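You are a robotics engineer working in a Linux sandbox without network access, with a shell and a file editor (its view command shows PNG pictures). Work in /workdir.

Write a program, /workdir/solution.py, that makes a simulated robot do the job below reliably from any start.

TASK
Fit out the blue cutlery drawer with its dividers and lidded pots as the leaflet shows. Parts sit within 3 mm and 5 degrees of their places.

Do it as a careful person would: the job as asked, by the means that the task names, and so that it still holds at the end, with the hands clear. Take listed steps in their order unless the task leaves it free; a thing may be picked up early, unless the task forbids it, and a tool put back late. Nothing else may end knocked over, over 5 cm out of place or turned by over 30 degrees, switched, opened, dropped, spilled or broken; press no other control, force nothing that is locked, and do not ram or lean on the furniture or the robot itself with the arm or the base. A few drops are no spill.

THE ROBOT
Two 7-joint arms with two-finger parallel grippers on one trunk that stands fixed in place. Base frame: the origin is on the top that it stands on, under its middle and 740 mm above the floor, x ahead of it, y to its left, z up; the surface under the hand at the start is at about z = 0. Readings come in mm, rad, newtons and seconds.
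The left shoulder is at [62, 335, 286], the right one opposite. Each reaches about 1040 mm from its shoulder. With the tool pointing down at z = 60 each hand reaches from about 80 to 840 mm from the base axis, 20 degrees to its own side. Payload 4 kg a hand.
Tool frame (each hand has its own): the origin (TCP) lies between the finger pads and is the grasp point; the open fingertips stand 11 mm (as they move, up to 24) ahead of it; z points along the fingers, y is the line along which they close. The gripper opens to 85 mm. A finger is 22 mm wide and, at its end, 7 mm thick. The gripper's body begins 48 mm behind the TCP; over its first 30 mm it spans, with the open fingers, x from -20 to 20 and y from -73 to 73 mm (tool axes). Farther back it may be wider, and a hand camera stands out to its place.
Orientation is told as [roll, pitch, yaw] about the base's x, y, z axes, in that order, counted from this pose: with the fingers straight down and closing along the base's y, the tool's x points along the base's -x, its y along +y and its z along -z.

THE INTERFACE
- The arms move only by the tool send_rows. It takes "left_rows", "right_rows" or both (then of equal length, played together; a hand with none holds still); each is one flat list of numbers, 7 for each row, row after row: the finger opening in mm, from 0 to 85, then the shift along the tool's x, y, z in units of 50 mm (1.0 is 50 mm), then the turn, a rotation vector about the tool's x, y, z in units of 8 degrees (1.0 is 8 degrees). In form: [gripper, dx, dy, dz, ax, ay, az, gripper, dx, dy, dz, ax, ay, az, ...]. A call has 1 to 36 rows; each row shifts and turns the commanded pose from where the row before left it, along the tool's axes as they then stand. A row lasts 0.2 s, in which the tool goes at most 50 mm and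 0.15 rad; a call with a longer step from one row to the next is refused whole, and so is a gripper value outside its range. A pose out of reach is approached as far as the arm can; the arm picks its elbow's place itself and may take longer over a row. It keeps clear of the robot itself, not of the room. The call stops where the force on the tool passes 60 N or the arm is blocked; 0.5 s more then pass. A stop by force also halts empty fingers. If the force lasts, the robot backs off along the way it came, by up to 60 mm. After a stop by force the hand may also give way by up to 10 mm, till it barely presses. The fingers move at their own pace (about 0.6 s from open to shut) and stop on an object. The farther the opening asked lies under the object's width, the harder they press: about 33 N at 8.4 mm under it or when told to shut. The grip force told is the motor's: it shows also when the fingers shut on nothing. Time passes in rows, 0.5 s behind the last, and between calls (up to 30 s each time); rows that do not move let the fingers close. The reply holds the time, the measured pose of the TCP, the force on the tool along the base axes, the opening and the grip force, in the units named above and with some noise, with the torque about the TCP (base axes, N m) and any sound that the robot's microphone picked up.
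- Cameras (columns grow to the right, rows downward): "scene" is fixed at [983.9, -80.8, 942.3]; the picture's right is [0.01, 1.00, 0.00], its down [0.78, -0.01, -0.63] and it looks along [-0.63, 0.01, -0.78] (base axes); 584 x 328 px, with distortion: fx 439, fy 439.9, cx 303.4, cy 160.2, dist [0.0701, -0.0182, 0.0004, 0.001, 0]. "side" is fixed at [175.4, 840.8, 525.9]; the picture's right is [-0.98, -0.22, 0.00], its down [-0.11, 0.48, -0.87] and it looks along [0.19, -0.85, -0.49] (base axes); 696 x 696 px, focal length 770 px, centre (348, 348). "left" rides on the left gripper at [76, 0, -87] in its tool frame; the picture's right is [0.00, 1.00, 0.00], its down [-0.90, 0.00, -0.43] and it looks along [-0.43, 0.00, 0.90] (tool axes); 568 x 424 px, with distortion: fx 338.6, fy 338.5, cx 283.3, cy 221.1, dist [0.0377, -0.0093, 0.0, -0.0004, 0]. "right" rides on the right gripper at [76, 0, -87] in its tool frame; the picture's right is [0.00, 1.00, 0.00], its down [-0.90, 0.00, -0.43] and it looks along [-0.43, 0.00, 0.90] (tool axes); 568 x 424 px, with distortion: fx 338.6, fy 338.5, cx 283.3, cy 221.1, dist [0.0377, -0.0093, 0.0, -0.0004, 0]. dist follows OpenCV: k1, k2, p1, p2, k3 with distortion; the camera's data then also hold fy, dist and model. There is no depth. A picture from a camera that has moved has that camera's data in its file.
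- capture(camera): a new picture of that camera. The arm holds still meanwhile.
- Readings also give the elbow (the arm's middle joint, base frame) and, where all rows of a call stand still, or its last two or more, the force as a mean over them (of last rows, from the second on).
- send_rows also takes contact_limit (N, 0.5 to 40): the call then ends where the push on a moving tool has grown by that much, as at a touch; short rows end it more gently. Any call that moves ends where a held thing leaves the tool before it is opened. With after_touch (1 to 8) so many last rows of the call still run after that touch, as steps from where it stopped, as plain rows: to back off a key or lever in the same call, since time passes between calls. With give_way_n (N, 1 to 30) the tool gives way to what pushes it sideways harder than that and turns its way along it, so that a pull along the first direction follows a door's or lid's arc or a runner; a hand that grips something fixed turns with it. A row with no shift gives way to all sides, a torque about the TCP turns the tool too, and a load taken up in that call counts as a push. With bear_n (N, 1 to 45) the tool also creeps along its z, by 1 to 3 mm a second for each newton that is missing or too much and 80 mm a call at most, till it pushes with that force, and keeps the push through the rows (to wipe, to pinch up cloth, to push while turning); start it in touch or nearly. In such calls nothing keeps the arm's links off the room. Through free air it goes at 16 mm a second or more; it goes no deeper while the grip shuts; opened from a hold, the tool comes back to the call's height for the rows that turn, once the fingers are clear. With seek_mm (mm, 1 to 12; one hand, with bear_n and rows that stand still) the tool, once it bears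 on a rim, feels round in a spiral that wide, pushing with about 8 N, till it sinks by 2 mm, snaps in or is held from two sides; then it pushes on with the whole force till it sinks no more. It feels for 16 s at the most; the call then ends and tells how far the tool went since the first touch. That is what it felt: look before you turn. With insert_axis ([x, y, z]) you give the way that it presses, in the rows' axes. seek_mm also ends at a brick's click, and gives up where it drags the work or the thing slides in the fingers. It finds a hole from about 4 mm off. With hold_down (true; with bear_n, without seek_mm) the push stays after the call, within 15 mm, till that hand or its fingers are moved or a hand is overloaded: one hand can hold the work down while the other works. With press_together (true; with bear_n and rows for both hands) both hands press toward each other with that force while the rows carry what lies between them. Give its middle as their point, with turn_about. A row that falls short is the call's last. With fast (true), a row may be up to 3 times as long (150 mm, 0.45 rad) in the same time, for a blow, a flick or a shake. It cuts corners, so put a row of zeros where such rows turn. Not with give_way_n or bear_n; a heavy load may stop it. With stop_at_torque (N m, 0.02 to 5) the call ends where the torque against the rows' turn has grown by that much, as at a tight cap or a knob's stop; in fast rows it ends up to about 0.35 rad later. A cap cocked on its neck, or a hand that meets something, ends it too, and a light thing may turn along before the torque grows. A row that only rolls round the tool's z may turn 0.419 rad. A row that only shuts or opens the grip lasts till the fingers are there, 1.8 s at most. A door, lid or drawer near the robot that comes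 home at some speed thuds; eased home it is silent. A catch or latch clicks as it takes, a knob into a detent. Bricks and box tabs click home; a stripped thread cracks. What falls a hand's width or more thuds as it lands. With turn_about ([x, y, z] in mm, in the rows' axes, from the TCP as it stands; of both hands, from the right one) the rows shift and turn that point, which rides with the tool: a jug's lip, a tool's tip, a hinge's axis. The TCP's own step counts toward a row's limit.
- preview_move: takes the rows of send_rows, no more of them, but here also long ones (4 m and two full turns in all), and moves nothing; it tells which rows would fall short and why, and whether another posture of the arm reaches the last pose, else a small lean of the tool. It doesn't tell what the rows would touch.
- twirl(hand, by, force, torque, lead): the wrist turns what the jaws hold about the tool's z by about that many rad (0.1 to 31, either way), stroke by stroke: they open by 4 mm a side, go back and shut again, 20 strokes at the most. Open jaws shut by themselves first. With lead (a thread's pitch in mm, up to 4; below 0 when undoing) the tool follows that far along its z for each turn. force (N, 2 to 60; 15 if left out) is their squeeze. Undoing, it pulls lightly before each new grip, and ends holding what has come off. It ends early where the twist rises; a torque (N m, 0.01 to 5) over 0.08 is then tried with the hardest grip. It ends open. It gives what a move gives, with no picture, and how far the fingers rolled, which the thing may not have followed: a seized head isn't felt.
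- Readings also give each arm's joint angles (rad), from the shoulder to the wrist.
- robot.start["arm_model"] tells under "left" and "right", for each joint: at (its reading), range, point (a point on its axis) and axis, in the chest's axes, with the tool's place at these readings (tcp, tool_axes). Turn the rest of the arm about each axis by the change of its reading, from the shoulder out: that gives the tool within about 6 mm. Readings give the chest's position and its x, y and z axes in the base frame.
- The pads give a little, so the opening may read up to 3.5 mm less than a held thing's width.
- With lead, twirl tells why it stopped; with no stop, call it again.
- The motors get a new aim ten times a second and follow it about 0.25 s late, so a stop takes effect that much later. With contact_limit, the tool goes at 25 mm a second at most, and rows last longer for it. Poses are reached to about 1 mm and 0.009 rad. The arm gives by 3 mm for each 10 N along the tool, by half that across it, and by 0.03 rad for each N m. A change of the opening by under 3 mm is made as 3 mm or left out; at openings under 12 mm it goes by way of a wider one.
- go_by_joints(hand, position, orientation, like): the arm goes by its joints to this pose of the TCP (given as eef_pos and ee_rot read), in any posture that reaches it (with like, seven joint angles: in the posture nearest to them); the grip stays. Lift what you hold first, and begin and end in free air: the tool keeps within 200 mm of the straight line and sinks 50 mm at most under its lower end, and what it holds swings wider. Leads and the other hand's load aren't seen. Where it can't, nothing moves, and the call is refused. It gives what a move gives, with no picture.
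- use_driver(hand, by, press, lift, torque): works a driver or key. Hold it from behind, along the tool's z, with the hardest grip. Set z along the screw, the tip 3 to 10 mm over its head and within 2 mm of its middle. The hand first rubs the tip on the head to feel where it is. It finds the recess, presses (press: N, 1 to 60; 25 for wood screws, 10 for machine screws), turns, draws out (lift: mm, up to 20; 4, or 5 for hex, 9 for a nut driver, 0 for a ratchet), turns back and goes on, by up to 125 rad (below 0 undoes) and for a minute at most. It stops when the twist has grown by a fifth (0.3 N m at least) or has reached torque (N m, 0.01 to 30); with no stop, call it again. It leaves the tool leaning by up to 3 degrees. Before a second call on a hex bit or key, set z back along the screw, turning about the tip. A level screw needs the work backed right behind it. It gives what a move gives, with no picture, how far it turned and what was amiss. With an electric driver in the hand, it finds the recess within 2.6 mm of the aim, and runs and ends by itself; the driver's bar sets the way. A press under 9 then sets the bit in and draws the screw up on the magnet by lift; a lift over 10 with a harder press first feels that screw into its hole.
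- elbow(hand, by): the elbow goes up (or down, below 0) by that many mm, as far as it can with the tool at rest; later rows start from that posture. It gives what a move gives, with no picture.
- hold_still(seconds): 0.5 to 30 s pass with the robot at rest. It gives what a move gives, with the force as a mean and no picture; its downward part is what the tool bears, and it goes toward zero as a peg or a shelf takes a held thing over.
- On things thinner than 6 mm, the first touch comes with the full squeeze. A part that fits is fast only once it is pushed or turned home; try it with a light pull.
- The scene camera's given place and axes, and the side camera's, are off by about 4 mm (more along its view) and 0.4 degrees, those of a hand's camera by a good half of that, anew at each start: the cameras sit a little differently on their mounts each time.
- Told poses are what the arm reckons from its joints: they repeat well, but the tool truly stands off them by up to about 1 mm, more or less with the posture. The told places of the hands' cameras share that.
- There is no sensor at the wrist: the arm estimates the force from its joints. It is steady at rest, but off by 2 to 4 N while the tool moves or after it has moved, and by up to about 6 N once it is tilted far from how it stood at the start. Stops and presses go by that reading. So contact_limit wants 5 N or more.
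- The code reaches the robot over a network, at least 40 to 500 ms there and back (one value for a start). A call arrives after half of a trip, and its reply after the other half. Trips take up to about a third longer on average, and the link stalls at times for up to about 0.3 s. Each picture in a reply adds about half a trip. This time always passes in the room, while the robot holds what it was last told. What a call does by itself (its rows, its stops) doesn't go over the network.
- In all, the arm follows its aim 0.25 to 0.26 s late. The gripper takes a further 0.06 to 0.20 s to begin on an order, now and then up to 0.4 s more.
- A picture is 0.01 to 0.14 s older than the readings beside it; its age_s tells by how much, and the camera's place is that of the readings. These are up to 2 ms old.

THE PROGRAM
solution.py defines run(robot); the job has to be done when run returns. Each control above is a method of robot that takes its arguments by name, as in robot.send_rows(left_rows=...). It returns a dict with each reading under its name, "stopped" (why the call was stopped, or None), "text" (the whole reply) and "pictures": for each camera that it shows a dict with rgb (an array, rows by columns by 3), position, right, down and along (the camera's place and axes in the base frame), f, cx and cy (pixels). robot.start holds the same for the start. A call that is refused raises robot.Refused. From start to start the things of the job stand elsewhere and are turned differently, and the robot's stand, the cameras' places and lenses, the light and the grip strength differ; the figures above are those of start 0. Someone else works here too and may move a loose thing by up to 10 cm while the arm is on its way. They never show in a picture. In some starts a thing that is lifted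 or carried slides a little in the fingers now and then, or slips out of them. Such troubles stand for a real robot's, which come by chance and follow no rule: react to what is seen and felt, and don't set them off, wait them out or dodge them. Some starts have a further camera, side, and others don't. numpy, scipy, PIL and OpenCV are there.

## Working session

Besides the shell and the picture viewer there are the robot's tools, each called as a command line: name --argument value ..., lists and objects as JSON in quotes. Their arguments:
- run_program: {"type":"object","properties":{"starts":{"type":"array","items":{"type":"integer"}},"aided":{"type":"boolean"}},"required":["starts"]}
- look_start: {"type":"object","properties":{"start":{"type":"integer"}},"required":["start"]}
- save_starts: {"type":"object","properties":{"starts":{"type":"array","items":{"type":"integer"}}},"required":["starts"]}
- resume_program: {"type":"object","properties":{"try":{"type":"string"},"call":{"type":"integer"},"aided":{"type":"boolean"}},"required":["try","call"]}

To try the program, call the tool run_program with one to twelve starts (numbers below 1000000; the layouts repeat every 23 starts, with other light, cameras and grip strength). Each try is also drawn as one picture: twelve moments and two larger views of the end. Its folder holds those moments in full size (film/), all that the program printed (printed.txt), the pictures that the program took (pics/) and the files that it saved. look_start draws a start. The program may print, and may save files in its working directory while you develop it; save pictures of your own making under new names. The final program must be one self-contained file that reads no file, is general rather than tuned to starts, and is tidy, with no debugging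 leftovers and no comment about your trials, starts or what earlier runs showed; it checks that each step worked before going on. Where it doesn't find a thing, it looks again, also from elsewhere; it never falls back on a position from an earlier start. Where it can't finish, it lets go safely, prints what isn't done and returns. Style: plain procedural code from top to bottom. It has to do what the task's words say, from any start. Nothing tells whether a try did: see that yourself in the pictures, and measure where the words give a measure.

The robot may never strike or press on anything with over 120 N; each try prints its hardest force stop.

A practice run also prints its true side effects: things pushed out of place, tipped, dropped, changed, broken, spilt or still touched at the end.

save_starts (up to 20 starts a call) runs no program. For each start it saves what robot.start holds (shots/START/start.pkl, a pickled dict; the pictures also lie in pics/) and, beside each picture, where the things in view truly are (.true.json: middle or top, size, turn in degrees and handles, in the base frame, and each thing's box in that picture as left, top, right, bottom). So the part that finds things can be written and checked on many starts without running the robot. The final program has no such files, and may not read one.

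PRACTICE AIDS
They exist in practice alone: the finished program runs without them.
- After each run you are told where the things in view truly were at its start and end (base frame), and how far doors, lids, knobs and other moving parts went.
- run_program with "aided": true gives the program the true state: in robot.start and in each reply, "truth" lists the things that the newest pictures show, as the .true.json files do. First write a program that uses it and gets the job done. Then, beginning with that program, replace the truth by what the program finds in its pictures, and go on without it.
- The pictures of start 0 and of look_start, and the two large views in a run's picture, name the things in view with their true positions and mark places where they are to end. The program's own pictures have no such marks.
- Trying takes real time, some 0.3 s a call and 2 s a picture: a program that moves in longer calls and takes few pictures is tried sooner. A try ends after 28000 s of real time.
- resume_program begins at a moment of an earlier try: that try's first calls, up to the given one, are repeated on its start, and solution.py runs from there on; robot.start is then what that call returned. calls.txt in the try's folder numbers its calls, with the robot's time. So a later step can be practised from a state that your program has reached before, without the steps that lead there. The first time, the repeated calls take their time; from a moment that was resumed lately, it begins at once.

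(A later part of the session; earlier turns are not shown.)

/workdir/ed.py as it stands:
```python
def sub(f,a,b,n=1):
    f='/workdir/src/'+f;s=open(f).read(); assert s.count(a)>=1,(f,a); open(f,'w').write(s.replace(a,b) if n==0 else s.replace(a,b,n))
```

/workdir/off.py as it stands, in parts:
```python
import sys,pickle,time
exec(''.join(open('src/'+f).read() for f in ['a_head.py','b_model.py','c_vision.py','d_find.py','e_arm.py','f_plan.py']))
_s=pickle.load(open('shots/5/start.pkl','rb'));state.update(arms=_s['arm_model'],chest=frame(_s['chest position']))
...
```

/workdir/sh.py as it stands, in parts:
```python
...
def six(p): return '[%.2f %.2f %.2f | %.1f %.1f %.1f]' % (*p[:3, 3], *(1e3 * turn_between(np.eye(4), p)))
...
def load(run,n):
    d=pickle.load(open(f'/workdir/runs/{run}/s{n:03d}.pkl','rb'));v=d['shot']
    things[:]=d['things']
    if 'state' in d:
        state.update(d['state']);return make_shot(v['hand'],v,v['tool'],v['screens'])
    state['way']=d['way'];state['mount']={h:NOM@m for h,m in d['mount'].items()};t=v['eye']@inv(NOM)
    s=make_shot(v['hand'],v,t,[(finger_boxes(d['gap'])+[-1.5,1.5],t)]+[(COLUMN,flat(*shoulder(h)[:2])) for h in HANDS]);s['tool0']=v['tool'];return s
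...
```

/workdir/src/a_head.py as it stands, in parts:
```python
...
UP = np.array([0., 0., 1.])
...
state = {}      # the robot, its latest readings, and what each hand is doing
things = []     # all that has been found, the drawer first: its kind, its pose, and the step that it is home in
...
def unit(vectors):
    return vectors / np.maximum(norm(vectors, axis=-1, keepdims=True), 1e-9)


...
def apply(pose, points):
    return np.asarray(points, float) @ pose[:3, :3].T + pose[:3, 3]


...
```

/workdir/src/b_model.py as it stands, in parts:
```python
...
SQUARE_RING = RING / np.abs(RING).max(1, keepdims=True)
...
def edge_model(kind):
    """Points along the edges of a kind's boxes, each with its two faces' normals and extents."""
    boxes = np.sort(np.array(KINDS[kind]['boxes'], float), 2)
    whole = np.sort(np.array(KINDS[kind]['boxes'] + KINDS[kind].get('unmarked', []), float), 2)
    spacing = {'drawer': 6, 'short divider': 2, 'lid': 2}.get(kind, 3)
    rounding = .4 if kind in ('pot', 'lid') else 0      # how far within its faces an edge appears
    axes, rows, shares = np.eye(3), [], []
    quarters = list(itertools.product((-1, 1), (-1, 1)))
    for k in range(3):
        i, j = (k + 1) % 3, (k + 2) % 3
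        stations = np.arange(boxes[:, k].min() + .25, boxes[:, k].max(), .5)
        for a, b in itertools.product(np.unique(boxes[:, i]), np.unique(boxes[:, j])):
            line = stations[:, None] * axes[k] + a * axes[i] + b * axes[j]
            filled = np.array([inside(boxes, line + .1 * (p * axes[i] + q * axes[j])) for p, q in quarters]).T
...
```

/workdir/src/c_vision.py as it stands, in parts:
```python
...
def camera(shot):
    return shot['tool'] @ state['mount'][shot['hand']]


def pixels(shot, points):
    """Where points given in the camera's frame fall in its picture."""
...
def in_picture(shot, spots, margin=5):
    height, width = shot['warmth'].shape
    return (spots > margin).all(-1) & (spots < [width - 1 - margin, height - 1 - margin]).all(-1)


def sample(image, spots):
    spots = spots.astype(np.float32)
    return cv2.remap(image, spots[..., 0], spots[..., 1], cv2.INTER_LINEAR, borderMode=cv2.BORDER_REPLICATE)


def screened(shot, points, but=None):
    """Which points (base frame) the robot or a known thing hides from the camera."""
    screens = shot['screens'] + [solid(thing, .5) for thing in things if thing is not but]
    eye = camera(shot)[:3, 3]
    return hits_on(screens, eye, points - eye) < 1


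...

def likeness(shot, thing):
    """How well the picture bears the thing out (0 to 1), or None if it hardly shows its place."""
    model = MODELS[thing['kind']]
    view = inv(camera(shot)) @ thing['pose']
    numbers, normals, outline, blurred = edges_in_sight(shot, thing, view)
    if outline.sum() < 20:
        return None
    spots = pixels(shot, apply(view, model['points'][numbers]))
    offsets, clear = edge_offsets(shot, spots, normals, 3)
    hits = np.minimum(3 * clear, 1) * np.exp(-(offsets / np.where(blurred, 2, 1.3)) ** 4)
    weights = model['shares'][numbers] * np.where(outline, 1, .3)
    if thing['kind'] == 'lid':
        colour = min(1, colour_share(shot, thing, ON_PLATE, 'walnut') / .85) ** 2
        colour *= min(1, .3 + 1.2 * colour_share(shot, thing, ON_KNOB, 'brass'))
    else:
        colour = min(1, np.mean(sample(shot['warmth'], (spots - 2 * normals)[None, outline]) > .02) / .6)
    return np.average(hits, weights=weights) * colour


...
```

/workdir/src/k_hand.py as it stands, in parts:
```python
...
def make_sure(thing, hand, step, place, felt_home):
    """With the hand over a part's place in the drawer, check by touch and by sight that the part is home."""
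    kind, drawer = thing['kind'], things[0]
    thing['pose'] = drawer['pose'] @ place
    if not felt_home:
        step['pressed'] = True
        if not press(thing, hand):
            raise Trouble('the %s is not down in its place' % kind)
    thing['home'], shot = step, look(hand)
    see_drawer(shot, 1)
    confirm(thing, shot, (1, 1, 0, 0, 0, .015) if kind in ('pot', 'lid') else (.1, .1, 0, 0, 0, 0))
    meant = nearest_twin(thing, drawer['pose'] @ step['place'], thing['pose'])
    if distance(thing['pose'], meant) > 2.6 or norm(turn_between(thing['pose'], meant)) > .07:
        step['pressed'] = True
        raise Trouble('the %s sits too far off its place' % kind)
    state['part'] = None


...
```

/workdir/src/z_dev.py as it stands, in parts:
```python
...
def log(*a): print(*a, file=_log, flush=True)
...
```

```bash
cd /workdir && cat src/m_rescue.py src/z_dev.py build.sh sh.py
```

```text
# ------------------------------------------------------------------ standing a fallen part up again

def loose_parts():
    return [thing for thing in things if 'width' in KINDS[thing['kind']] and not thing['home']]


def stands(thing):
    return thing['pose'][2, 2] > .998 and abs(thing['pose'][2, 3]) < 3


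def centre_of(thing):
    return apply(thing['pose'], middle_of(thing['kind']))


def room_between(thing, other):
    points = apply(inv(other['pose']) @ thing['pose'], MODELS[thing['kind']]['points'])
    return away_from(MODELS[other['kind']]['boxes'], points).min()


def forget(thing, near):
    """Give up a part's place as unknown."""
    things[:] = [other for other in things if other is not thing]
    state['lost'].append((thing['kind'], near))


def check_others(shots, but):
    """Forget the loose parts and lids that the pictures show to be gone from their places."""
    for thing in [other for other in things if other['home'] and other['kind'] == 'lid'] + loose_parts():
        if thing is not but and sum(likeness(shot, thing) is not None for shot in shots) > 1:
            known = thing['pose']
            thing['pose'] = fit(shots, thing, (2, 2, 1, .01, .01, .03))[0]
            gone, thing['pose'] = overall_likeness(shots, thing) < .5, known
            if gone:
                forget(thing, centre_of(thing))


def levelled(thing, shots):
    """The part as standing on the table, if the pictures bear that out as well as the pose it has."""
    if thing['pose'][2, 2] > .985 and abs(thing['pose'][2, 3]) < 4:
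        level = dict(thing, pose=flat(*thing['pose'][:2, 3], heading(thing['pose'])))
        level['pose'] = fit(shots, level, ON_TABLE)[0]
        if overall_likeness(shots, level) > overall_likeness(shots, thing) - .06:
            return level
    return thing


def locate(kind, near):
    """Look for a part, first round the point where it was last, then over the whole table."""
    spots = [np.array([x, y, 25.]) for x in (200, 430) for y in (-540, -300, -50, 200, 430)]
    long = kind in LONG_KINDS
    for spot in [near] + sorted(spots, key=lambda spot: norm(spot - near)):
        far = views_of(spot, 400, 4)
        maps = [strange_edges(shot, kind) for shot in far]
        thing = best_fit(far, maps, kind, hunt(maps, kind, spot, 240))
        if thing is None or overall_likeness(far, thing) < .45:
            continue
        close = views_of(centre_of(thing), 290 if long else 210, 4)
        maps = [strange_edges(shot, kind) for shot in close]
        poses = [thing['pose']] + hunt(maps, kind, centre_of(thing), 160 if long else 70)
        thing = best_fit(close + far, maps, kind, poses)
        rests = -4.5 < room_of(thing) < 7
        if rests and overall_likeness(close, thing) > .4 and overall_likeness(close + far, thing) > .55:
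            thing = levelled(thing, close)
            things.append(thing)
            check_others(far, thing)
            return
    raise Stuck('a %s is nowhere in sight' % kind)


@functools.cache
def pinches(kind):
    """Grips from all sides that close on two opposite faces, each with a cost for how insecure it is."""
    points, middle, ways = points_in(MODELS[kind]['boxes'], 2), middle_of(kind), []
    for k, side, angle in itertools.product(range(3), (1, -1), np.radians(range(0, 360, 15))):
        across = side * np.eye(3)[k]
        along = np.cos(angle) * np.eye(3)[k - 1] + np.sin(angle) * np.eye(3)[k - 2]
        axes = np.array([np.cross(across, along), across, along]).T
        local = (points - middle) @ axes
        step = 20 if np.ptp(local[:, 0]) > 100 else 10
        for station in step * np.arange(-6, 7):
            strip = local[np.abs(local[:, 0] - station) < 11]
            for bite in (7, 10, 14, 20, 28) if len(strip) else ():
                tips = strip[:, 2].min() + bite
                between = strip[strip[:, 2] < tips]
                faces = between[:, 1].min(), between[:, 1].max()
                cells = [{*map(tuple, between[np.abs(between[:, 1] - face) < .3][:, ::2] // 3)} for face in faces]
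                touched, width = 3 * np.array(list(cells[0] & cells[1])), faces[1] - faces[0]
                if len(touched) < 9 or not 4 < width < 70:
                    continue
                tcp = np.array([station, np.mean(faces), tips - tip_ahead(width)])
                if away_from(np.delete(hand_boxes(width), (0, 1, 4, 5), 0), local[::23] - tcp).min() > 2:
                    cost = 100 / len(touched) + norm(touched.mean(0)) / 12 + 6 * abs(np.sin(2 * angle))
                    ways.append(dict(grip=frame(middle + axes @ tcp, axes), width=width, cost=cost))
    return sorted(ways, key=lambda way: way['cost'])


def ways_to_pick(thing):
    """The ways in which a hand can get at a part as it lies, best first.

    Where there is little room, the jaws may come twisted against the part, and turn it as they shut.
    """
    ways, found = [], []
    for pinch, twist, hand in itertools.product(pinches(thing['kind']), (0, -.1, .1, -.2, .2), HANDS):
        way = dict(pinch, thing=thing, hand=hand, twist=twist)
        pose = taking_pose(way)
        if pose[2, 2] < -.6 and abs(pose[2, 1]) < .75 and not (twist and thing['kind'] in LONG_KINDS):
            ways.append(dict(way, cost=way['cost'] + 25 * (1 + pose[2, 2]) + 50 * abs(twist) + awkwardness(hand, pose)))
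    for way in sorted(ways, key=lambda way: way['cost']):
        pose = taking_pose(way)
        if len(found) >= 40 or way['cost'] > (found[0]['cost'] + 15 if found else 100):
            break
        for spare in (7, 12, 20):
            way = dict(way, opening=min(85, way['width'] + spare + 25 * abs(way['twist'])))
            room = clearance(pose, way, thing)
            if room < .7 or not within_reach(way['hand'], pose):
                break
            found.append(dict(way, cost=way['cost'] + 60 / spare + 2 * max(0, 4 - room)))
    return sorted(found, key=lambda way: way['cost'])


def can_stand(way, slant):
    """Whether the hand is clear of the table, and leans no more than so far, when the part is upright."""
    grip = way['grip']
    return grip[2, 2] < -np.cos(slant) and apply(grip, hand_points(way['opening'], way['width']))[:, 2].min() > 4


def free_spot(way, place):
    """A pose on the bare table where the hand can stand the part, to take it from there to its place."""
    thing, hand, spots = way['thing'], way['hand'], []
    for x, y, turn in itertools.product(range(-90, 121, 30), (225, *range(-225, -426, -40)), range(0, 360, 30)):
        spot = things[0]['pose'] @ flat(x, y, np.radians(turn))
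        spots.append((awkwardness(hand, spot @ way['grip']) + distance(spot, place) / 100 + (turn % 90 > 0), spot))
    points, lying = points_in(MODELS[thing['kind']]['boxes'], 12), thing['pose']
    free = (spot for cost, spot in sorted(spots, key=lambda pair: pair[0])
            if cost < np.inf and room_around(apply(spot, points), thing) > 25
            and within_reach(hand, spot @ way['grip'], TURNING_HEIGHT)
            and clearance(spot @ way['grip'], way, thing) > 5)
    for spot in itertools.islice(free, 0, 40, 5):
        thing['pose'] = spot
        onward, thing['pose'] = choose_way([thing], place), lying
        if onward:
            return spot
    return None


def meeting_place(giver, taker):
    """A pose in the air at which both hands can hold the part, each coming from its own side; or None."""
    a, b, side = giver['grip'][:3, 2], taker['grip'][:3, 2], np.sign(shoulder(giver['hand'])[1])
    apart = unit(a - b)
    onward = unit(a + b) if norm(a + b) > .1 else unit(np.cross(apart, giver['grip'][:3, 1]))
    between = (giver['grip'] + taker['grip'])[:3, 3] / 2
    points = points_in(MODELS[giver['thing']['kind']]['boxes'], 30)
    for tilt, x in itertools.product(np.radians((0, 25, -20, 50, 75, 100, -60)), (370, 420, 320)):
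        inward, ahead = np.array([0, -side, 0]), np.array([np.sin(tilt), 0, -np.cos(tilt)])
        axes = np.array([inward, ahead, np.cross(inward, ahead)]).T @ np.array([apart, onward, np.cross(apart, onward)])
        pose = frame((x, 0, TURNING_HEIGHT) - axes @ between, axes)
        if apply(pose, points)[:, 2].min() > 150 and all(
                posture(way['hand'], pose @ way['grip'] @ frame((0, 0, -back))) is not None
                for way in (giver, taker) for back in (0, 140)):
            return pose
    return None


def takeovers(giver):
    """The ways in which the other hand can take the part from this one, each with the pose where they meet."""
    points, barred = apply(giver['grip'], hand_points(giver['opening'], giver['width'])[::2]), set()
    for pinch in pinches(giver['thing']['kind']):
        taker = dict(pinch, thing=giver['thing'], hand=other_hand(giver['hand']), opening=min(85, pinch['width'] + 22))
        bearing = taker['grip'][:3, :3].tobytes()
        if bearing in barred or giver['grip'][:3, 2] @ taker['grip'][:3, 2] > .3 or not can_stand(taker, .6):
            continue
        boxes = np.vstack([hand_boxes(taker['opening']), finger_boxes(taker['width'])]) + [-9, 9]
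        if not inside(boxes, apply(inv(taker['grip']), points)).any():
            barred.add(bearing)
            meeting = meeting_place(giver, taker)
            if meeting is not None:
                yield taker, meeting


def plan_rescue(thing, place):
    """How to stand a part on the table: the way to pick it up, the way in which the other hand
    takes it over (or None), the pose in which that happens, and the spot."""
    def plans():
        givers = ways_to_pick(thing)
        yield from [(giver, None, None) for giver in givers if can_stand(giver, .65)][:3]
        for giver in givers:
            for taker, meeting in itertools.islice(takeovers(giver), 2):
                yield giver, taker, meeting

    for giver, taker, meeting in itertools.islice(plans(), 10):
        spot = free_spot(taker or giver, place)
        if spot is not None:
            return giver, taker, meeting, spot
    return None


def hand_over(giver, taker, meeting):
    thing, hand = giver['thing'], taker['hand']
    swing(giver['hand'], meeting @ inv(giver['held']))
    thing['pose'] = tool(giver['hand']) @ giver['held']
    pose = thing['pose'] @ taker['grip']
    state['parked'][hand] = False
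    jaws(hand, taker['opening'])
    swing(hand, pose @ frame((0, 0, -130)))
    if shift(hand, 40 * pose[:3, 2]) or not holds(giver):
        raise Trouble('the %s was lost on its way to the other hand' % thing['kind'])
    pads = tool(giver['hand'])[:3, :3:2]
    slid = [frame(pads @ by) @ thing['pose'] for by in itertools.product(range(-15, 16, 5), repeat=2)]
    refit([look(name) for name in HANDS], thing, slid, (2, 2, 2, .015, .015, .015))
    close_on(taker, -pose[:3, 2], (1.5, 1.5, 1.5, .005, .005, .005))
    release(giver, -130 * tool(giver['hand'])[:3, 2])
    park(giver['hand'])


def stand_up(thing, place):
    """Pick a part up as it lies and stand it on the bare table; tell whether that was done."""
    plan = plan_rescue(thing, place)
    if plan is None:
        return False
    way, taker, meeting, spot = plan
    take(way, (1.5, 1.5, 1.5, .015, .015, .015))
    lift(way, 60)
    rise(way['hand'], TURNING_HEIGHT)
    if taker:
        hand_over(way, taker, meeting)
        way = taker
    way['start'] = spot @ inv(way['held'])
    swing(way['hand'], aloft(way['start'], TURNING_HEIGHT))
    if not lay_down(way, way['start']):
        raise Trouble('the %s was not set down' % thing['kind'])
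    thing['pose'] = spot
    round_about = [spot @ flat(x, y) for x in range(-20, 21, 5) for y in (-6, 0, 6)]
    confirm(thing, look(way['hand']), ON_TABLE, round_about)
    state['part'] = None
    return True


def drag(thing):
    """With the shut fingertips, draw a part that no grip can reach toward more room; tell whether that was done."""
    lying, kind = thing['pose'], thing['kind']
    points = apply(lying, points_in(MODELS[kind]['boxes'], 9))
    floor = min(0, room_of(thing)) - 1
    above = centre_of(thing) + 200 * UP
    top = above - UP * hits_on([(bounds(MODELS[kind]['boxes']), lying)], above, -UP[None])
    moves = []
    for angle in heading(things[0]['pose']) + np.arange(8) * np.pi / 4:
        for length in range(6, 61, 6):
            move = apply(flat(0, 0, angle), (length, 0, 0))
            if room_around(points + move + 2 * UP, thing) < floor:
                break
            rooms = [room_around(part + move + 30 * UP, thing) for part in np.array_split(points, 8)]
            moves.append((np.mean(rooms) - length / 50, move))
    for _, move in sorted(moves, key=lambda pair: -pair[0])[:6]:
        shut = dict(opening=0, width=0)
        poses = [(hand, tool_pose(*(top + tip_ahead(0) * UP), turn)) for hand in HANDS for turn in range(0, 360, 30)]
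        for hand, pose in sorted(poses, key=lambda pair: awkwardness(*pair)):
            if all(within_reach(hand, end) and clearance(end, shut, thing) > 1.5 for end in (pose, frame(move) @ pose)):
                travel(hand, raised(pose, 100))
                jaws(hand, 0)
                glide(hand, raised(pose, 20), 10, contact_limit=8)
                glide(hand, raised(pose, -15), 2, contact_limit=6)
                shift(hand, move, 3, bear_n=6)
                rise(hand, TRAVEL_HEIGHT)
                forget(thing, centre_of(thing) + move)
                return True
    return False




# ---- development logging
import pickle, time, traceback
np.set_printoptions(precision=2, suppress=True, linewidth=200, legacy='1.25')
_log = open('log.txt', 'w')
_n = [0]
def log(*a): print(*a, file=_log, flush=True)
def six(p): return '[%.2f %.2f %.2f | %.1f %.1f %.1f]' % (*p[:3, 3], *(1e3 * turn_between(np.eye(4), p)))
def note(name, p=None): log('  ##', name, six(p) if p is not None else '')
def _dump(name, **more):
    pickle.dump(dict(things=things, state={k: v for k, v in state.items() if k not in ('robot', 'readings')}, **more), open(name, 'wb'))
_call = call
def call(control, **a):
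    _n[0] += 1
    h = a.get('hand') or ('left' if 'left_rows' in a else 'right')
    try: s = _call(control, **a)
    except Exception as e:
        _n[0] -= 1; log(_n[0], control, 'EXC', repr(e)[:300]); raise
    r = state['readings']
    opt = {k: v for k, v in a.items() if k not in ('hand', 'left_rows', 'right_rows', 'position', 'orientation', 'like', 'insert_axis')}
    extra = [l for l in r['text'].split('\n') if not l.startswith(('left_', 'right_', 'clock', 'chest', 'left h', 'right h'))]
    log(_n[0], r['clock'], h[0], control[:4], len(a.get(h + '_rows', [])) // 7, opt or '', r[h + '_eef_pos'], r[h + '_ee_rot'], 'F', r[h + '_force'], r[h + '_finger_gap'], ('STOP ' + s[:150]) if s else '', ' / '.join(e for e in extra if 'seek_mm' in a or 'sound' in e.lower() or 'hear' in e.lower())[:400])
    return s
_look = look
def look(hand):
    _n[0] += 1
    s = _look(hand)
    log(_n[0], 'look', hand)
    _dump('s%03d.pkl' % _n[0], shot={k: v for k, v in s.items() if k not in ('image', 'warmth', 'walnut')})
    return s
_take = take
def take(way, spread):
    thing = way['thing']; g = thing['pose'] @ way['grip']
    log('==== take', thing['kind'], six(thing['pose']), way['hand'], 'tool', g[:3, 3], 'z', g[:3, 2], 'width %.0f' % way['width'], 'call', _n[0])
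    return _take(way, spread)
_see_held = see_held
def see_held(way, shot, *a):
    r = _see_held(way, shot, *a)
    note('held %.2f slid %.1f' % (likeness(shot, way['thing']) or -1, way['slid']), way['grip'] @ way['held']); return r
_see_drawer = see_drawer
def see_drawer(shot, *a):
    p = things[0]['pose']; r = _see_drawer(shot, *a)
    note('drawer %.2f' % (likeness(shot, things[0]) or -1), inv(p) @ things[0]['pose']); return r
_confirm = confirm
def confirm(thing, shot, *a):
    p = thing['pose']
    try: return _confirm(thing, shot, *a)
    finally: note('confirm %.2f' % (likeness(shot, thing) or -1), inv(p) @ thing['pose'])
_ti = Trouble.__init__
def _init(self, *a): log('!!!! TROUBLE', *a, 'call', _n[0]); _ti(self, *a)
Trouble.__init__ = _init
_locate = locate
def locate(kind, near):
    log('==== locate', kind, near, 'call', _n[0]); _dump('at%03d.pkl' % _n[0])
    return _locate(kind, near)
_plan = plan_rescue
def plan_rescue(thing, place):
    t0 = time.time(); _dump('at%03d.pkl' % _n[0]); r = _plan(thing, place)
    log('==== plan %.1fs' % (time.time() - t0), thing['kind'], 'call', _n[0], r and [w and (w['hand'], w['grip'][:3, 3], w['grip'][:3, 2], w['grip'][:3, 1], 'w %.0f o %.0f c %.1f' % (w['width'], w['opening'], w['cost'])) for w in r[:2]], r and r[2] is not None and six(r[2]), r and six(r[3]))
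    return r

def truth_note(thing):
    N = {'pot': 'beech pot', 'lid': 'walnut lid'}
    T = [t for t in state.get('truth', []) if t['name'] == N.get(thing['kind'], thing['kind'])]
    if T:
        c = apply(thing['pose'], bounds(MODELS[thing['kind']]['boxes'])[0].mean(1))
        t = min(T, key=lambda t: norm(np.array(t['centre']) - c))
        log('  ## TRUE', {k: v for k, v in t.items() if k not in ('box',)}, 'mine', c, 'x', thing['pose'][:3, 0], 'up', thing['pose'][:3, 2])
def look2(hand):
    _n[0] += 1
    robot = state['robot']; cap = robot.capture
    class R:
        Refused = robot.Refused
        def capture(self, **a):
            r = cap(**a); state['truth'] = r.get('truth', []); return r
    state['robot'] = R()
    try: s = _look(hand)
    finally: state['robot'] = robot
    log(_n[0], 'look', hand)
    _dump('s%03d.pkl' % _n[0], shot={k: v for k, v in s.items() if k not in ('image', 'warmth', 'walnut', 'brass')})
    return s
look = look2
_locate2 = locate
def locate(kind, near):
    _locate2(kind, near)
    truth_note([t for t in things if t['kind'] == kind][-1])
def off_place(thing, pose):
    places = [t for s in state['steps'] if s['kind'] == thing['kind'] for t in same_poses(thing, things[0]['pose'] @ s['place'])]
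    place = min(places, key=lambda p: norm((p - pose)[:2, 3]) + 100 * norm(turn_between(p, pose)))
    return frame(things[0]['pose'][:3, :3].T @ (pose - place)[:3, 3], place[:3, :3].T @ pose[:3, :3])
_settle = settle
def settle(hand, goal):
    _settle(hand, goal)
    for way in state['ways']:
        if way['hand'] == hand: note('aim', off_place(way['thing'], tool(hand) @ way['held']))
_release = release
def release(way, back):
    if 'held' in way: note('down', off_place(way['thing'], tool(way['hand']) @ way['held']))
    return _release(way, back)
_press = press
def press(thing, hand):
    r = _press(thing, hand); note('press %s' % r); return r
_make_sure = make_sure
def make_sure(thing, hand, *a):
    _make_sure(thing, hand, *a)
    note('final %s heading %.0f' % (thing['kind'], np.degrees(heading(inv(things[0]['pose']) @ tool(hand)))), off_place(thing, thing['pose'])); truth_note(thing)
_best_fit = best_fit
def best_fit(shots, *a):
    thing = _best_fit(shots, *a)
    note('far/close %d %.2f room %.1f' % (len(shots), overall_likeness(shots, thing), room_of(thing)) if thing else 'far none', thing and thing['pose']); return thing
_drag = drag
def drag(thing):
    r = _drag(thing); note('drag %s' % r); return r
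_work_on = work_on
def work_on(steps):
    _dump('w%03d.pkl' % _n[0]); return _work_on(steps)
# injected drops
_inj = dict(count=None, done=[], rng=np.random.default_rng(int(time.time() * 1e3) % 2 ** 31))
_put_in = put_in
def put_in(way, step):
    _inj['rng'] = _inj['rng']
    rng = _inj['rng']
    if rng.random() < DROPS.get(step['kind'], 0) - sum(s is step for s in _inj['done']):
        n = int(max(distance(way['thing']['pose'], way['goal']) / 80, 1)) + 1
        _inj['count'] = int(rng.integers(0, n + 2))
    _inj['done'].append(step)
    try: return _put_in(way, step)
    finally: _inj['count'] = None
_call2 = call
def call(control, **a):
    if _inj['count'] is not None and state['ways'] and holds(state['ways'][0]) and not state['parked'][state['ways'][0]['hand']]:
        way = state['ways'][0]; h = way['hand']
        if _inj['count'] == 0:
            _inj['count'] = None; share = _inj['rng'].uniform(.15, 1)
            if control == 'send_rows':
                a[h + '_rows'] = a[h + '_rows'][:7 * max(1, int(share * len(a[h + '_rows']) / 7))]
            else:
                a['position'] = (tool(h)[:3, 3] * (1 - share) + share * np.array(a['position'])).tolist()
            _call2(control, **a)
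            log('#### INJECTED DROP', way['thing']['kind'], tool(h)[:3, 3])
            _call2('send_rows', **{h + '_rows': [min(85, way['width'] + 5.), 0, 0, 0, 0, 0, 0] * 3})
            _call2('send_rows', **{h + '_rows': [0, 0, 0, 0, 0, 0, 0]})
            return 'the thing left the tool'
        _inj['count'] -= 1
    return _call2(control, **a)
_run = run
def run(robot):
    global set_up, look_round
    if RESUMES and robot.start['clock'] > 5:
        RESUME, RESUME_N = RESUMES[min(RESUMES, key=lambda c: abs(c - robot.start['clock']))]
        def set_up(robot):
            import base64
            d = pickle.loads(base64.b64decode(RESUME)); things[:] = d['things']; state.update(d['state'], robot=robot, readings=robot.start); _n[0] = RESUME_N
            for s in state['steps']: s.setdefault('pressed', False)
        def look_round(): pass
    try: _run(robot)
    except Exception as e:
        log(traceback.format_exc()); print('CRASH', repr(e), _n[0])
    log('END', len(undone()), 'undone')
#!/bin/bash
# build.sh final | build.sh [drops-dict] [run call]...
cd /workdir; cat src/[a-y]_*.py > solution.py
if [ "$1" != final ]; then cat src/z_dev.py >> solution.py
  D="$1"; [ -z "$D" ] && D='{}'; [ "$D" = all ] && D="dict.fromkeys(KINDS, .6)"
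  echo "DROPS = $D" >> solution.py; shift
  echo "RESUMES = {}" >> solution.py
  while [ -n "$1" ]; do
    clock=$(grep -E "^$2 [0-9]" runs/$1/log.txt | tail -1 | cut -d' ' -f2); [ -z "$clock" ] && clock=$(grep -E "^$(($2-1)) [0-9]" runs/$1/log.txt | tail -1 | cut -d' ' -f2)
    echo "RESUMES[$clock] = ('$(base64 -w0 runs/$1/w$(printf %03d $2).pkl)', $2)" >> solution.py; echo $1 $2 $clock; shift 2
  done
fi
python -m py_compile solution.py
import sys,pickle,time,glob
exec(''.join(open(f).read() for f in sorted(glob.glob('/workdir/src/[a-y]_*.py'))))
def note(*a): pass
_s=pickle.load(open('/workdir/shots/5/start.pkl','rb'));state.update(arms=_s['arm_model'],chest=frame(_s['chest position']),failed=[],lost=[],ways=[])
np.set_printoptions(precision=2,suppress=True,linewidth=200,legacy='1.25')
def six(p): return '[%.2f %.2f %.2f | %.1f %.1f %.1f]' % (*p[:3, 3], *(1e3 * turn_between(np.eye(4), p)))
NOM=frame((76,0,-87),np.array([[0,1,0],[-.9,0,-.436],[-.436,0,.9]]).T);NOM[:3,:3]=Rotation.from_matrix(NOM[:3,:3]).as_matrix()
def load(run,n):
    d=pickle.load(open(f'/workdir/runs/{run}/s{n:03d}.pkl','rb'));v=d['shot']
    things[:]=d['things']
    if 'state' in d:
        state.update(d['state']);return make_shot(v['hand'],v,v['tool'],v['screens'])
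    state['way']=d['way'];state['mount']={h:NOM@m for h,m in d['mount'].items()};t=v['eye']@inv(NOM)
    s=make_shot(v['hand'],v,t,[(finger_boxes(d['gap'])+[-1.5,1.5],t)]+[(COLUMN,flat(*shoulder(h)[:2])) for h in HANDS]);s['tool0']=v['tool'];return s
def draw(s,ts=(),k=1.,label=''):
    im=cv2.resize(s['rgb'][:,:,::-1].copy(),None,fx=k,fy=k,interpolation=cv2.INTER_CUBIC)
    for t in ts:
        view=inv(camera(s))@t['pose'];n,_,o,b=edges_in_sight(s,t,view)
        for q,oo in zip(pixels(s,apply(view,MODELS[t['kind']]['points'][n])),o): cv2.circle(im,tuple(np.rint((q+.5)*k*8-4).astype(int)),8,(0,255,0) if oo else (255,0,255),-1,cv2.LINE_AA,3)
    cv2.putText(im,str(label),(5,20),0,.6,(0,255,255),2);return im
def sheet(ims,cols=3,name='a'):
    ims=list(ims)+[ims[0]*0]*(-len(ims)%cols)
    cv2.imwrite(f'/workdir/pics/{name}.png',np.vstack([np.hstack(ims[i:i+cols]) for i in range(0,len(ims),cols)]))
def at(run,name):
    d=pickle.load(open(f'/workdir/runs/{run}/{name}.pkl','rb'));things[:]=d['things'];state.update(d['state']);return d
if __name__=='__main__':
    run=sys.argv[1];ov='-o' in sys.argv
    sheet([draw(load(run,int(n)),things if ov else (),1,n) for n in sys.argv[2:] if n[0]!='-'])
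```

```bash
cd /workdir && cat > t48.py <<'EOF'
from sh import *
import re
def ratio(s,th):
    view=inv(camera(s))@th['pose'];out=[]
    for half in(15,26.5):
        P=SQUARE_RING*half+64.2*UP;sp=pixels(s,apply(view,P));seen=in_picture(s,sp)&~screened(s,apply(th['pose'],P),th)
        out.append(np.median(sample(s['image'],sp[None,seen])[0,:,0]) if seen.sum()>3 else np.nan)
    return out[0]/out[1],unit(inv(view)[:3,3]-64*UP)[2]
for f in sorted(glob.glob('runs/02[0-4]*/log.txt')):
    run=f.split('/')[1];o=[]
    txt=open(f).read().split('==== take ')[0]
    ws=sorted(glob.glob(f'runs/{run}/w*.pkl'))
    if not ws: continue
    d=pickle.load(open(ws[0],'rb'));n0=int(ws[0][-7:-4])
    ns=[int(n) for n in re.findall(r'(\d+) look right',txt) if int(n)<=n0]
    for n in ns:
        try: s=load(run,n)
        except Exception as e: continue
        things[:]=d['things'];state['mount']=d['state']['mount']
        for th in things:
            if th['kind']=='pot':
                r=ratio(s,th)
                if np.isfinite(r[0]) and r[1]>.6:o.append(r)
    if o:
        o=np.array(o);k=np.argsort(-o[:,0])[:3];print(run,len(o),o[k].tolist().__repr__() if 0 else o[k].ravel())
EOF
python t48.py
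```

```text
022_start100 9 [0.62 0.66 0.44 0.76 0.34 0.86]
022_start101 9 [0.59 0.64 0.5  0.76 0.43 0.76]
022_start102 6 [0.59 0.65 0.39 0.87 0.37 0.85]
022_start103 4 [0.33 0.99 0.31 0.99 0.31 0.95]
022_start104 9 [0.51 0.71 0.5  0.81 0.48 0.81]
022_start105 7 [0.5  0.75 0.4  0.86 0.38 0.81]
022_start106 7 [0.74 0.7  0.41 0.89 0.41 0.89]
022_start107 9 [0.54 0.8  0.51 0.73 0.49 0.81]
022_start108 8 [0.5  0.67 0.44 0.81 0.35 0.9 ]
022_start109 6 [0.57 0.63 0.32 0.98 0.31 0.88]
022_start110 4 [0.38 0.95 0.33 0.98 0.31 0.99]
022_start111 9 [0.58 0.67 0.36 0.86 0.34 0.84]
023_start112 9 [0.86 0.64 0.5  0.78 0.46 0.73]
023_start113 6 [0.86 0.68 0.54 0.77 0.37 0.87]
023_start114 6 [0.45 0.71 0.42 0.84 0.4  0.69]
023_start115 6 [0.59 0.69 0.4  0.81 0.34 0.91]
023_start116 6 [0.82 0.65 0.34 0.85 0.32 1.  ]
023_start117 7 [0.85 0.65 0.5  0.79 0.33 0.98]
023_start118 7 [0.57 0.77 0.36 0.9  0.34 0.8 ]
023_start119 8 [0.48 0.76 0.47 0.75 0.46 0.75]
023_start120 6 [0.59 0.74 0.57 0.73 0.43 0.84]
023_start121 7 [0.8  0.69 0.36 0.84 0.31 0.82]
023_start122 7 [0.43 0.79 0.41 0.82 0.36 0.88]
023_start123 9 [0.7  0.66 0.41 0.76 0.36 0.85]
024_start124 8 [0.58 0.65 0.48 0.76 0.48 0.76]
024_start125 6 [0.69 0.65 0.4  0.85 0.36 0.87]
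024_start126 4 [0.32 0.84 0.31 0.98 0.3  0.95]
024_start127 9 [0.61 0.71 0.42 0.77 0.4  0.8 ]
024_start128 7 [0.51 0.71 0.48 0.86 0.46 0.75]
024_start129 7 [1.01 0.7  0.36 0.88 0.34 0.8 ]
024_start130 9 [0.51 0.73 0.36 0.91 0.35 0.81]
024_start131 8 [0.61 0.67 0.51 0.81 0.37 0.9 ]
```

```bash
cd /workdir && python t47.py 2>&1 | tail -35; grep -n -E "^(76[0-9]|79[0-9]) |====|!!!!" runs/024_start127/log.txt | sed -n 1,80p | cut -c1-200
```

```text
022_start100 max ratio 0.36 min cos 0.77 [0.3  0.3  0.31 0.36] 0
022_start101 max ratio 0.36 min cos 0.62 [0.3  0.33 0.33 0.36] 0
022_start102 max ratio 0.35 min cos 0.77 [0.32 0.32 0.32 0.35] 0
022_start103 max ratio 0.48 min cos 0.69 [0.35 0.37 0.48 0.48] 0
022_start104 max ratio 0.47 min cos 0.64 [0.33 0.36 0.37 0.47] 0
022_start105 max ratio 0.91 min cos 0.42 [0.3  0.32 0.34 0.91] 0
022_start106 max ratio 0.33 min cos 0.79 [0.31 0.32 0.32 0.33] 0
022_start107 max ratio 0.54 min cos 0.77 [0.34 0.34 0.39 0.54] 0
022_start108 max ratio 0.33 min cos 0.76 [0.31 0.31 0.31 0.33] 0
022_start109 max ratio 0.32 min cos 0.78 [0.29 0.3  0.3  0.32] 0
022_start110 max ratio 0.36 min cos 0.79 [0.33 0.34 0.34 0.36] 0
022_start111 max ratio 0.32 min cos 0.77 [0.3  0.3  0.3  0.32] 0
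023_start112 max ratio 0.33 min cos 0.78 [0.31 0.31 0.33 0.33] 0
023_start113 max ratio 0.33 min cos 0.77 [0.3  0.3  0.33 0.33] 0
023_start114 max ratio 0.31 min cos 0.78 [0.3  0.31 0.31 0.31] 0
023_start115 max ratio 0.34 min cos 0.77 [0.33 0.33 0.34 0.34] 0
023_start116 max ratio 0.33 min cos 0.78 [0.31 0.31 0.33 0.33] 0
023_start117 max ratio 0.32 min cos 0.77 [0.3  0.31 0.31 0.32] 0
023_start118 max ratio 0.38 min cos 0.64 [0.33 0.35 0.36 0.38] 0
023_start119 max ratio 0.31 min cos 0.75 [0.3  0.3  0.31 0.31] 0
023_start120 max ratio 0.35 min cos 0.47 [0.31 0.32 0.32 0.35] 0
023_start121 max ratio 0.32 min cos 0.78 [0.29 0.31 0.31 0.32] 0
023_start122 max ratio 0.37 min cos 0.66 [0.31 0.34 0.34 0.37] 0
023_start123 max ratio 0.35 min cos 0.77 [0.32 0.32 0.33 0.35] 0
024_start124 max ratio 0.43 min cos 0.58 [0.33 0.34 0.35 0.43] 0
024_start125 max ratio 0.32 min cos 0.78 [0.3  0.31 0.31 0.32] 0
024_start126 max ratio 0.40 min cos 0.68 [0.32 0.32 0.35 0.4 ] 0
024_start127 max ratio 1.02 min cos 0.78 [0.33 0.95 1.02 1.02] 0
024_start128 max ratio 0.94 min cos 0.42 [0.36 0.38 0.38 0.94] 0
024_start129 max ratio 0.31 min cos 0.78 [0.28 0.29 0.31 0.31] 0
024_start130 max ratio 0.37 min cos 0.80 [0.3  0.3  0.31 0.37] 0
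024_start131 max ratio 0.36 min cos 0.78 [0.3  0.34 0.35 0.36] 0
82:==== take cross divider [309.76 445.01 0.03 | 1.6 1.5 -2.8] left tool [309.82 444.94  39.31] z [-0.  0. -1.] width 9 call 80
106:!!!! TROUBLE the hand was stopped on its way call 99
110:==== locate cross divider [304.6 422.3  25. ] call 101
147:==== plan 4.6s cross divider call 134 [('left', array([  0.  , -16.36,  22.5 ]), array([0., 1., 0.]), array([0., 0., 1.]), 'w 45 o 65 c 8.8'), ('right', array([-47.19,   0.  ,  44.07]), array([ 0.
148:==== take cross divider [310.81 513.28 11.18 | -384.4 -2044.8 2087.0] left tool [302.98 492.39  27.8 ] z [ 0.04 -0.03 -1.  ] width 45 call 134
204:==== take cross divider [201.60 226.39 -0.11 | -3.6 -0.6 3139.1] right tool [203.01 226.37  40.04] z [-0.08  0.   -1.  ] width 9 call 181
255:==== take long divider [309.71 400.14 0.05 | 1.2 1.2 -3.3] left tool [309.76 400.1   39.33] z [-0.  0. -1.] width 9 call 218
305:==== take long divider [309.45 310.21 0.28 | -1.7 -0.0 -3.9] left tool [309.45 310.28  39.56] z [ 0. -0. -1.] width 9 call 254
356:==== take long divider [309.52 355.50 -0.24 | 1.4 1.0 -3.7] left tool [309.56 355.45  39.04] z [-0.  0. -1.] width 9 call 291
379:!!!! TROUBLE the hand was stopped on its way call 309
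383:==== locate long divider [295.6 170.   25. ] call 311
420:==== plan 4.8s long divider call 344 None None None
431:==== locate long divider [296.55 230.11   4.79] call 353
469:==== plan 1.5s long divider call 387 [('left', array([-0.  , 19.36, 22.5 ]), array([ 0., -1.,  0.]), array([0., 0., 1.]), 'w 45 o 65 c 11.0'), ('right', array([60.  ,  0.  , 55.28]), array([-0., -
470:==== take long divider [297.39 249.02 5.92 | 1619.5 9.5 10.0] left tool [297.67 225.61  24.17] z [-0.    0.05 -1.  ] width 45 call 387
523:==== take long divider [260.55 225.72 -0.03 | 0.1 -0.7 -4.5] right tool [260.52 225.72  39.25] z [ 0.  0. -1.] width 9 call 431
578:==== take short divider [270.35 -300.40 -0.28 | 0.7 2.6 1570.5] left tool [ 270.44 -300.35   43.  ] z [-0. -0. -1.] width 9 call 471
631:==== take short divider [220.49 -300.35 -0.27 | 1.1 2.9 1571.7] left tool [ 220.6  -295.82   45.03] z [-0.   -0.26 -0.97] width 9 call 510
669:!!!! TROUBLE the short divider does not go in call 540
677:==== locate short divider [ 218.2 -295.5   25. ] call 546
723:==== take short divider [219.20 -299.26 -0.47 | -1.0 0.5 -1574.4] left tool [ 219.26 -294.78   44.83] z [-0.   -0.26 -0.97] width 9 call 587
776:==== take pot [390.77 -232.92 -0.69 | -3.7 -0.4 507.4] right tool [ 390.67 -232.68   70.98] z [ 0. -0. -1.] width 57 call 625
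825:==== take pot [214.91 -416.30 -0.18 | -2.7 0.6 1153.1] right tool [ 217.25 -417.19   73.36] z [-0.19  0.08 -0.98] width 57 call 660
850:!!!! TROUBLE the hand was stopped on its way call 680
854:==== locate pot [ 194.  -194.9   25. ] call 682
892:==== plan 6.7s pot call 716 [('left', array([29.1,  0. , 60.5]), array([-0.97, -0.  , -0.26]), array([-0., -1., -0.]), 'w 57 o 77 c 12.0'), ('right', array([-20.  ,   0.  ,  63.67]), array([-0., -
893:==== take pot [154.04 -313.52 28.38 | -1296.6 -1142.5 -1297.7] left tool [ 161.5  -253.62   57.75] z [-0.04 -0.25 -0.97] width 57 call 716
944:760 1418.8 r go_b 0  [185.4, -104.3, 229.6] [0.002, -0.004, -1.573] F [2.5, -0.7, -1.2] 79.2  
945:761 1419.7 r send 1  [185.4, -104.2, 229.6] [0.0, -0.004, -1.574] F [2.5, -0.6, -0.8] 79.2  
946:762 look right
948:==== take pot [348.97 -225.74 0.10 | 1.3 3.0 3131.0] right tool [ 349.03 -225.6    71.77] z [-0. -0. -1.] width 57 call 762
949:763 1423.4 r go_b 0  [349.7, -225.2, 219.8] [-0.002, 0.0, 3.133] F [1.8, 1.4, 1.3] 79.2  
950:764 1424.5 r send 2  [348.2, -226.2, 172.3] [-0.002, -0.002, 3.135] F [0.8, 0.0, 0.6] 79.2  
951:765 1425.3 r send 1  [348.3, -226.1, 172.0] [-0.002, 0.0, 3.135] F [1.0, -0.2, 0.2] 79.2  
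952:766 look right
954:767 1427.3 r send 5  [349.4, -225.1, 131.9] [-0.002, -0.002, 3.135] F [0.9, 1.6, 0.9] 79.2  
955:768 1428.3 r go_b 0  [349.1, -224.9, 121.6] [-0.002, -0.002, 3.135] F [0.8, -0.3, 0.9] 79.2  
956:769 1429.2 r go_b 0  [349.2, -224.8, 121.8] [0.005, 0.005, 3.133] F [1.5, 1.0, 0.0] 79.2  
984:790 1461.3 r send 1  [185.6, -104.6, 80.9] [0.002, -0.007, -1.571] F [1.1, 0.1, 0.9] 78.3  
985:791 1462.9 r send 5  [185.4, -104.6, 191.6] [0.002, -0.005, -1.571] F [1.8, 0.0, 0.1] 78.3  
986:792 look right
991:793 1464.4 r send 2  [185.8, -104.5, 219.6] [0.002, -0.005, -1.571] F [1.8, 1.7, -1.1] 78.3  
992:794 1466.7 r go_b 0  [185.4, -35.4, 253.5] [0.002, -0.007, -1.963] F [1.7, -0.9, 0.9] 78.3  
993:795 1467.5 r send 1  [185.5, -35.6, 253.5] [0.002, -0.005, -1.964] F [1.9, -1.0, 0.9] 78.3  
994:796 look right
996:==== take lid [448.36 -380.75 0.07 | -1.1 -0.9 1070.9] right tool [ 448.31 -380.73   36.83] z [ 0. -0. -1.] width 16 call 796
997:797 1471.9 r go_b 0  [448.2, -381.3, 220.1] [-0.004, 0.002, 2.248] F [1.4, 0.8, 0.8] 78.3  
998:798 1473.4 r send 4  [448.3, -380.1, 136.5] [-0.004, 0.002, 2.25] F [0.5, 0.3, 1.8] 78.0  
999:799 1474.6 r send 1  [448.2, -380.1, 136.7] [-0.004, 0.002, 2.25] F [0.8, 0.2, 1.5] 40.0  
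1042:==== take lid [566.91 -348.98 -0.10 | -0.4 0.3 1415.7] right tool [ 566.91 -348.96   36.67] z [ 0. -0. -1.] width 16 call 828
1068:!!!! TROUBLE the hand was stopped on its way call 849
1072:==== locate lid [ 344.6 -206.6   25. ] call 851
1115:==== take lid [340.39 -201.82 0.81 | 0.5 -1.3 1242.8] left tool [ 340.36 -201.86   37.57] z [ 0.  0. -1.] width 16 call 889
1159:!!!! TROUBLE the lid is not down in its place call 923
1160:==== locate lid [ 185.34 -103.93   25.  ] call 923
1199:==== plan 2.1s lid call 958 [('left', array([ 0.  , -0.  , 36.26]), array([ 0.,  0., -1.]), array([-1., -0., -0.]), 'w 16 o 36 c 7.2'), None] False [349.41 -225.23 0.00 | 0.0 0.0 -2.1]
1200:==== take lid [187.77 -103.33 74.15 | 6.7 -11.2 -12.9] left tool [ 187.36 -103.57  110.42] z [ 0.01  0.01 -1.  ] width 16 call 958
1233:==== take lid [349.83 -224.15 0.22 | 1.7 -0.2 -12.8] left tool [ 349.82 -224.22   36.98] z [ 0.  0. -1.] width 16 call 985
1277:!!!! TROUBLE the lid is not down in its place call 1019
1278:==== locate lid [ 184.8  -103.92   25.  ] call 1019
1317:==== plan 1.0s lid call 1054 [('left', array([ 0.  , -0.  , 36.26]), array([ 0.,  0., -1.]), array([-1., -0., -0.]), 'w 16 o 36 c 7.2'), None] False [348.85 -225.26 0.00 | 0.0 0.0 -2.3]
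1318:==== take lid [188.93 -102.96 74.49 | -2.3 -2.4 -13.2] left tool [ 188.84 -102.87  110.75] z [ 0. -0. -1.] width 16 call 1054
1351:==== take lid [348.49 -223.58 0.20 | 1.4 -0.3 -10.0] left tool [ 348.48 -223.63   36.96] z [ 0.  0. -1.] width 16 call 1081
1395:!!!! TROUBLE the lid is not down in its place call 1115
1396:==== locate lid [ 185.35 -104.06   25.  ] call 1115
1435:==== plan 1.0s lid call 1150 [('left', array([ 0.  ,  0.  , 36.26]), array([-0., -0., -1.]), array([-0., -1., -0.]), 'w 16 o 36 c 7.2'), None] False [349.51 -225.25 0.00 | -0.0 -0.0 -1572.2]
1436:==== take lid [190.25 -103.91 74.33 | 8.9 -0.9 -1584.7] left tool [ 190.03 -104.09  110.6 ] z [ 0.01  0.   -1.  ] width 16 call 1150
1469:==== take lid [349.46 -225.36 0.17 | 1.0 0.5 -1568.7] left tool [ 349.45 -225.39   36.94] z [ 0.  0. -1.] width 16 call 1177
1513:!!!! TROUBLE the lid is not down in its place call 1211
1514:==== locate lid [ 185.1  -103.83   25.  ] call 1211
1553:==== plan 0.9s lid call 1246 [('left', array([ 0.  ,  0.  , 36.26]), array([-0., -0., -1.]), array([-0., -1., -0.]), 'w 16 o 36 c 7.2'), None] False [349.20 -225.10 0.00 | -0.0 -0.0 -1572.7]
1554:==== take lid [188.68 -103.07 74.36 | 9.3 -1.7 -1581.9] left tool [ 188.43 -103.24  110.62] z [ 0.01  0.   -1.  ] width 16 call 1246
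1585:==== take lid [350.10 -219.86 0.16 | 1.2 0.6 -1577.1] left tool [ 350.08 -219.91   36.93] z [ 0.  0. -1.] width 16 call 1271
1629:!!!! TROUBLE the lid is not down in its place call 1305
1630:==== locate lid [ 185.3 -104.1   25. ] call 1305
1669:==== plan 0.9s lid call 1340 [('left', array([ 0.  ,  0.  , 36.26]), array([-0., -0., -1.]), array([-0., -1., -0.]), 'w 16 o 36 c 7.2'), None] False [349.38 -225.39 0.00 | -0.0 -0.0 -1572.8]
1670:==== take lid [186.80 -102.64 74.64 | -2.5 -7.1 -1587.9] left tool [ 186.69 -102.41  110.91] z [ 0.   -0.01 -1.  ] width 16 call 1340
1702:==== take lid [349.42 -220.70 0.15 | 0.9 0.1 -1577.6] left tool [ 349.4  -220.73   36.92] z [ 0.  0. -1.] width 16 call 1366
1744:!!!! TROUBLE the lid is not down in its place call 1398
1745:==== locate lid [ 185.12 -104.12   25.  ] call 1398
```

```bash
cd /workdir && cat > e.py <<'EOF'
from ed import sub
sub('c_vision.py', '''def likeness(shot, thing):
''', '''def wrong_way_up(shot, pot):
    """Whether the picture looks squarely at a pot's mouth and finds it light, or at its bottom and finds it dark."""
    view = inv(camera(shot)) @ pot['pose']
    for z, outward in ((64.2, 1), (-.2, -1)):
        rings = np.array([SQUARE_RING * half + z * UP for half in (15, 26.5)])
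        spots = pixels(shot, apply(view, rings))
        seen = in_picture(shot, spots) & [~screened(shot, apply(pot['pose'], ring), pot) for ring in rings]
        if outward * unit(inv(view)[:3, 3] - z * UP)[2] > .75 and seen.sum(1).min() > 3:
            middle, rim = map(np.median, map(np.compress, seen, sample(shot['image'], spots)[..., 0]))
            return (middle < .8 * rim) != (outward > 0)
    return False


def likeness(shot, thing):
''')
sub('c_vision.py', '''    return np.average(hits, weights=weights) * colour
''', '''    if thing['kind'] == 'pot' and wrong_way_up(shot, thing):
        colour *= .3
    return np.average(hits, weights=weights) * colour
''')
sub('b_model.py', "rounding = .4 if kind in ('pot', 'lid') else 0      #", "rounding = .28 if kind in ('pot', 'lid') else 0     #")
sub('k_hand.py', "meant) > 2.6 or", "meant) > 2.4 or")
EOF
PYTHONPATH=. python e.py && cat > t49.py <<'EOF'
from sh import *
for n in (762,766,792):
    s=load('024_start127',n)
    for th in things:
        if th['kind']=='pot': print(n,six(th['pose']),likeness(s,th),wrong_way_up(s,th))
EOF
python t49.py; cat t32.py | head -40; cat t43.py
```

```text
762 [185.26 -36.26 8.00 | 0.0 0.0 1569.8] 0.6363402532241458 False
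762 [348.97 -225.74 0.10 | 1.3 3.0 3131.0] 0.6675743987833467 False
766 [185.13 -36.29 8.00 | 0.0 0.0 1572.1] None False
766 [348.97 -225.74 0.10 | 1.3 3.0 3131.0] 0.21634205769447065 True
792 [185.23 -36.54 8.00 | 0.0 0.0 1572.5] 0.6041945231702563 False
792 [185.41 -104.54 8.00 | 0.0 0.0 -1570.7] 0.1846382023061212 True
from sh import *
from t20 import looks
import os
for run in sorted(os.listdir('runs')):
    if not run.startswith(('013','014','015','016')): continue
    L=open(f'runs/{run}/log.txt').read().split('\n')
    first=[int(l.split()[-1]) for l in L if l.startswith('==== take')][0]
    ns=looks(run,0,100);pre=[n for n in ns if n<first][-4:]
    load(run,[n for n in ns if n>=first][0]);ref=[t for t in things if t['kind']=='lid']
    shots=[load(run,n) for n in pre]
    things[:]=[t for t in things if t['kind'] not in ('pot','lid','short divider','short stand')]
    for kind in ('pot', 'short divider', 'lid'): search(shots, [kind], (-60, 680, -680, -150))
    out=['%.2f d%.1f'%(overall_likeness(shots,t),min([distance(t['pose'],r['pose']) for r in ref] or [99])) for t in things if t['kind']=='lid']
    miss=[missing(k) for k in ('pot', 'short divider', 'lid')]
    # looks while handling lids
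    o2=[]
    for i,l in enumerate(L):
        if l.startswith('==== take lid'):
            for n in looks(run,int(l.split()[-1]),6):
                s=load(run,n);lids=[x for x in things if x['kind']=='lid']
                if not lids: continue
                lid=min(lids,key=lambda x:distance(x['pose'],s['tool']))
                if state['ways']: lid['pose']=s['tool']@state['ways'][0].get('held',inv(state['ways'][0]['grip']))
                lid['pose']=fit([s],lid,ON_TABLE)[0];o2.append('%.2f'%(likeness(s,lid) or -1))
            break
    print(run,miss,out,' '.join(o2),flush=True)
import re,glob,sys,numpy as np
np.set_printoptions(precision=2,suppress=True,linewidth=200)
def v(l): return np.array([float(x) for x in re.search(r'\[([^\]]*)\]$',l.strip()).group(1).replace('|','').split()])
R={}
for f in sorted(glob.glob('runs/%s*/log.txt'%sys.argv[1])):
    for blk in open(f).read().split('==== take ')[1:]:
        L=blk.split('\n');g=lambda k:[v(l) for l in L if l.startswith('  ## '+k)]
        fin=[l for l in L if '## final' in l]
        if not fin or not g('aim') : continue
        kind=blk.split(' [')[0];h=np.radians(float(fin[0].split('heading ')[1].split()[0]));hand=L[0].split('] ')[1].split()[0]
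        Rm=np.array([[np.cos(h),np.sin(h)],[np.sin(h),-np.cos(h)]])
        a,d,fi=g('aim')[-1],g('down')[-1],v(fin[0]);held=g('held')
        R.setdefault((kind,hand),[]).append([*Rm@a[:2],*Rm@d[:2],d[2],*Rm@fi[:2],*Rm@(fi-d)[:2],*held[0][:3],*held[-1][:3]])
print('aim(2) down(3) final(2) final-down(2) held0(3) heldlast(3)')
for k,x in R.items():
    x=np.array(x);print(k,len(x));print('  ',x.mean(0));print('  ',x.std(0))
```

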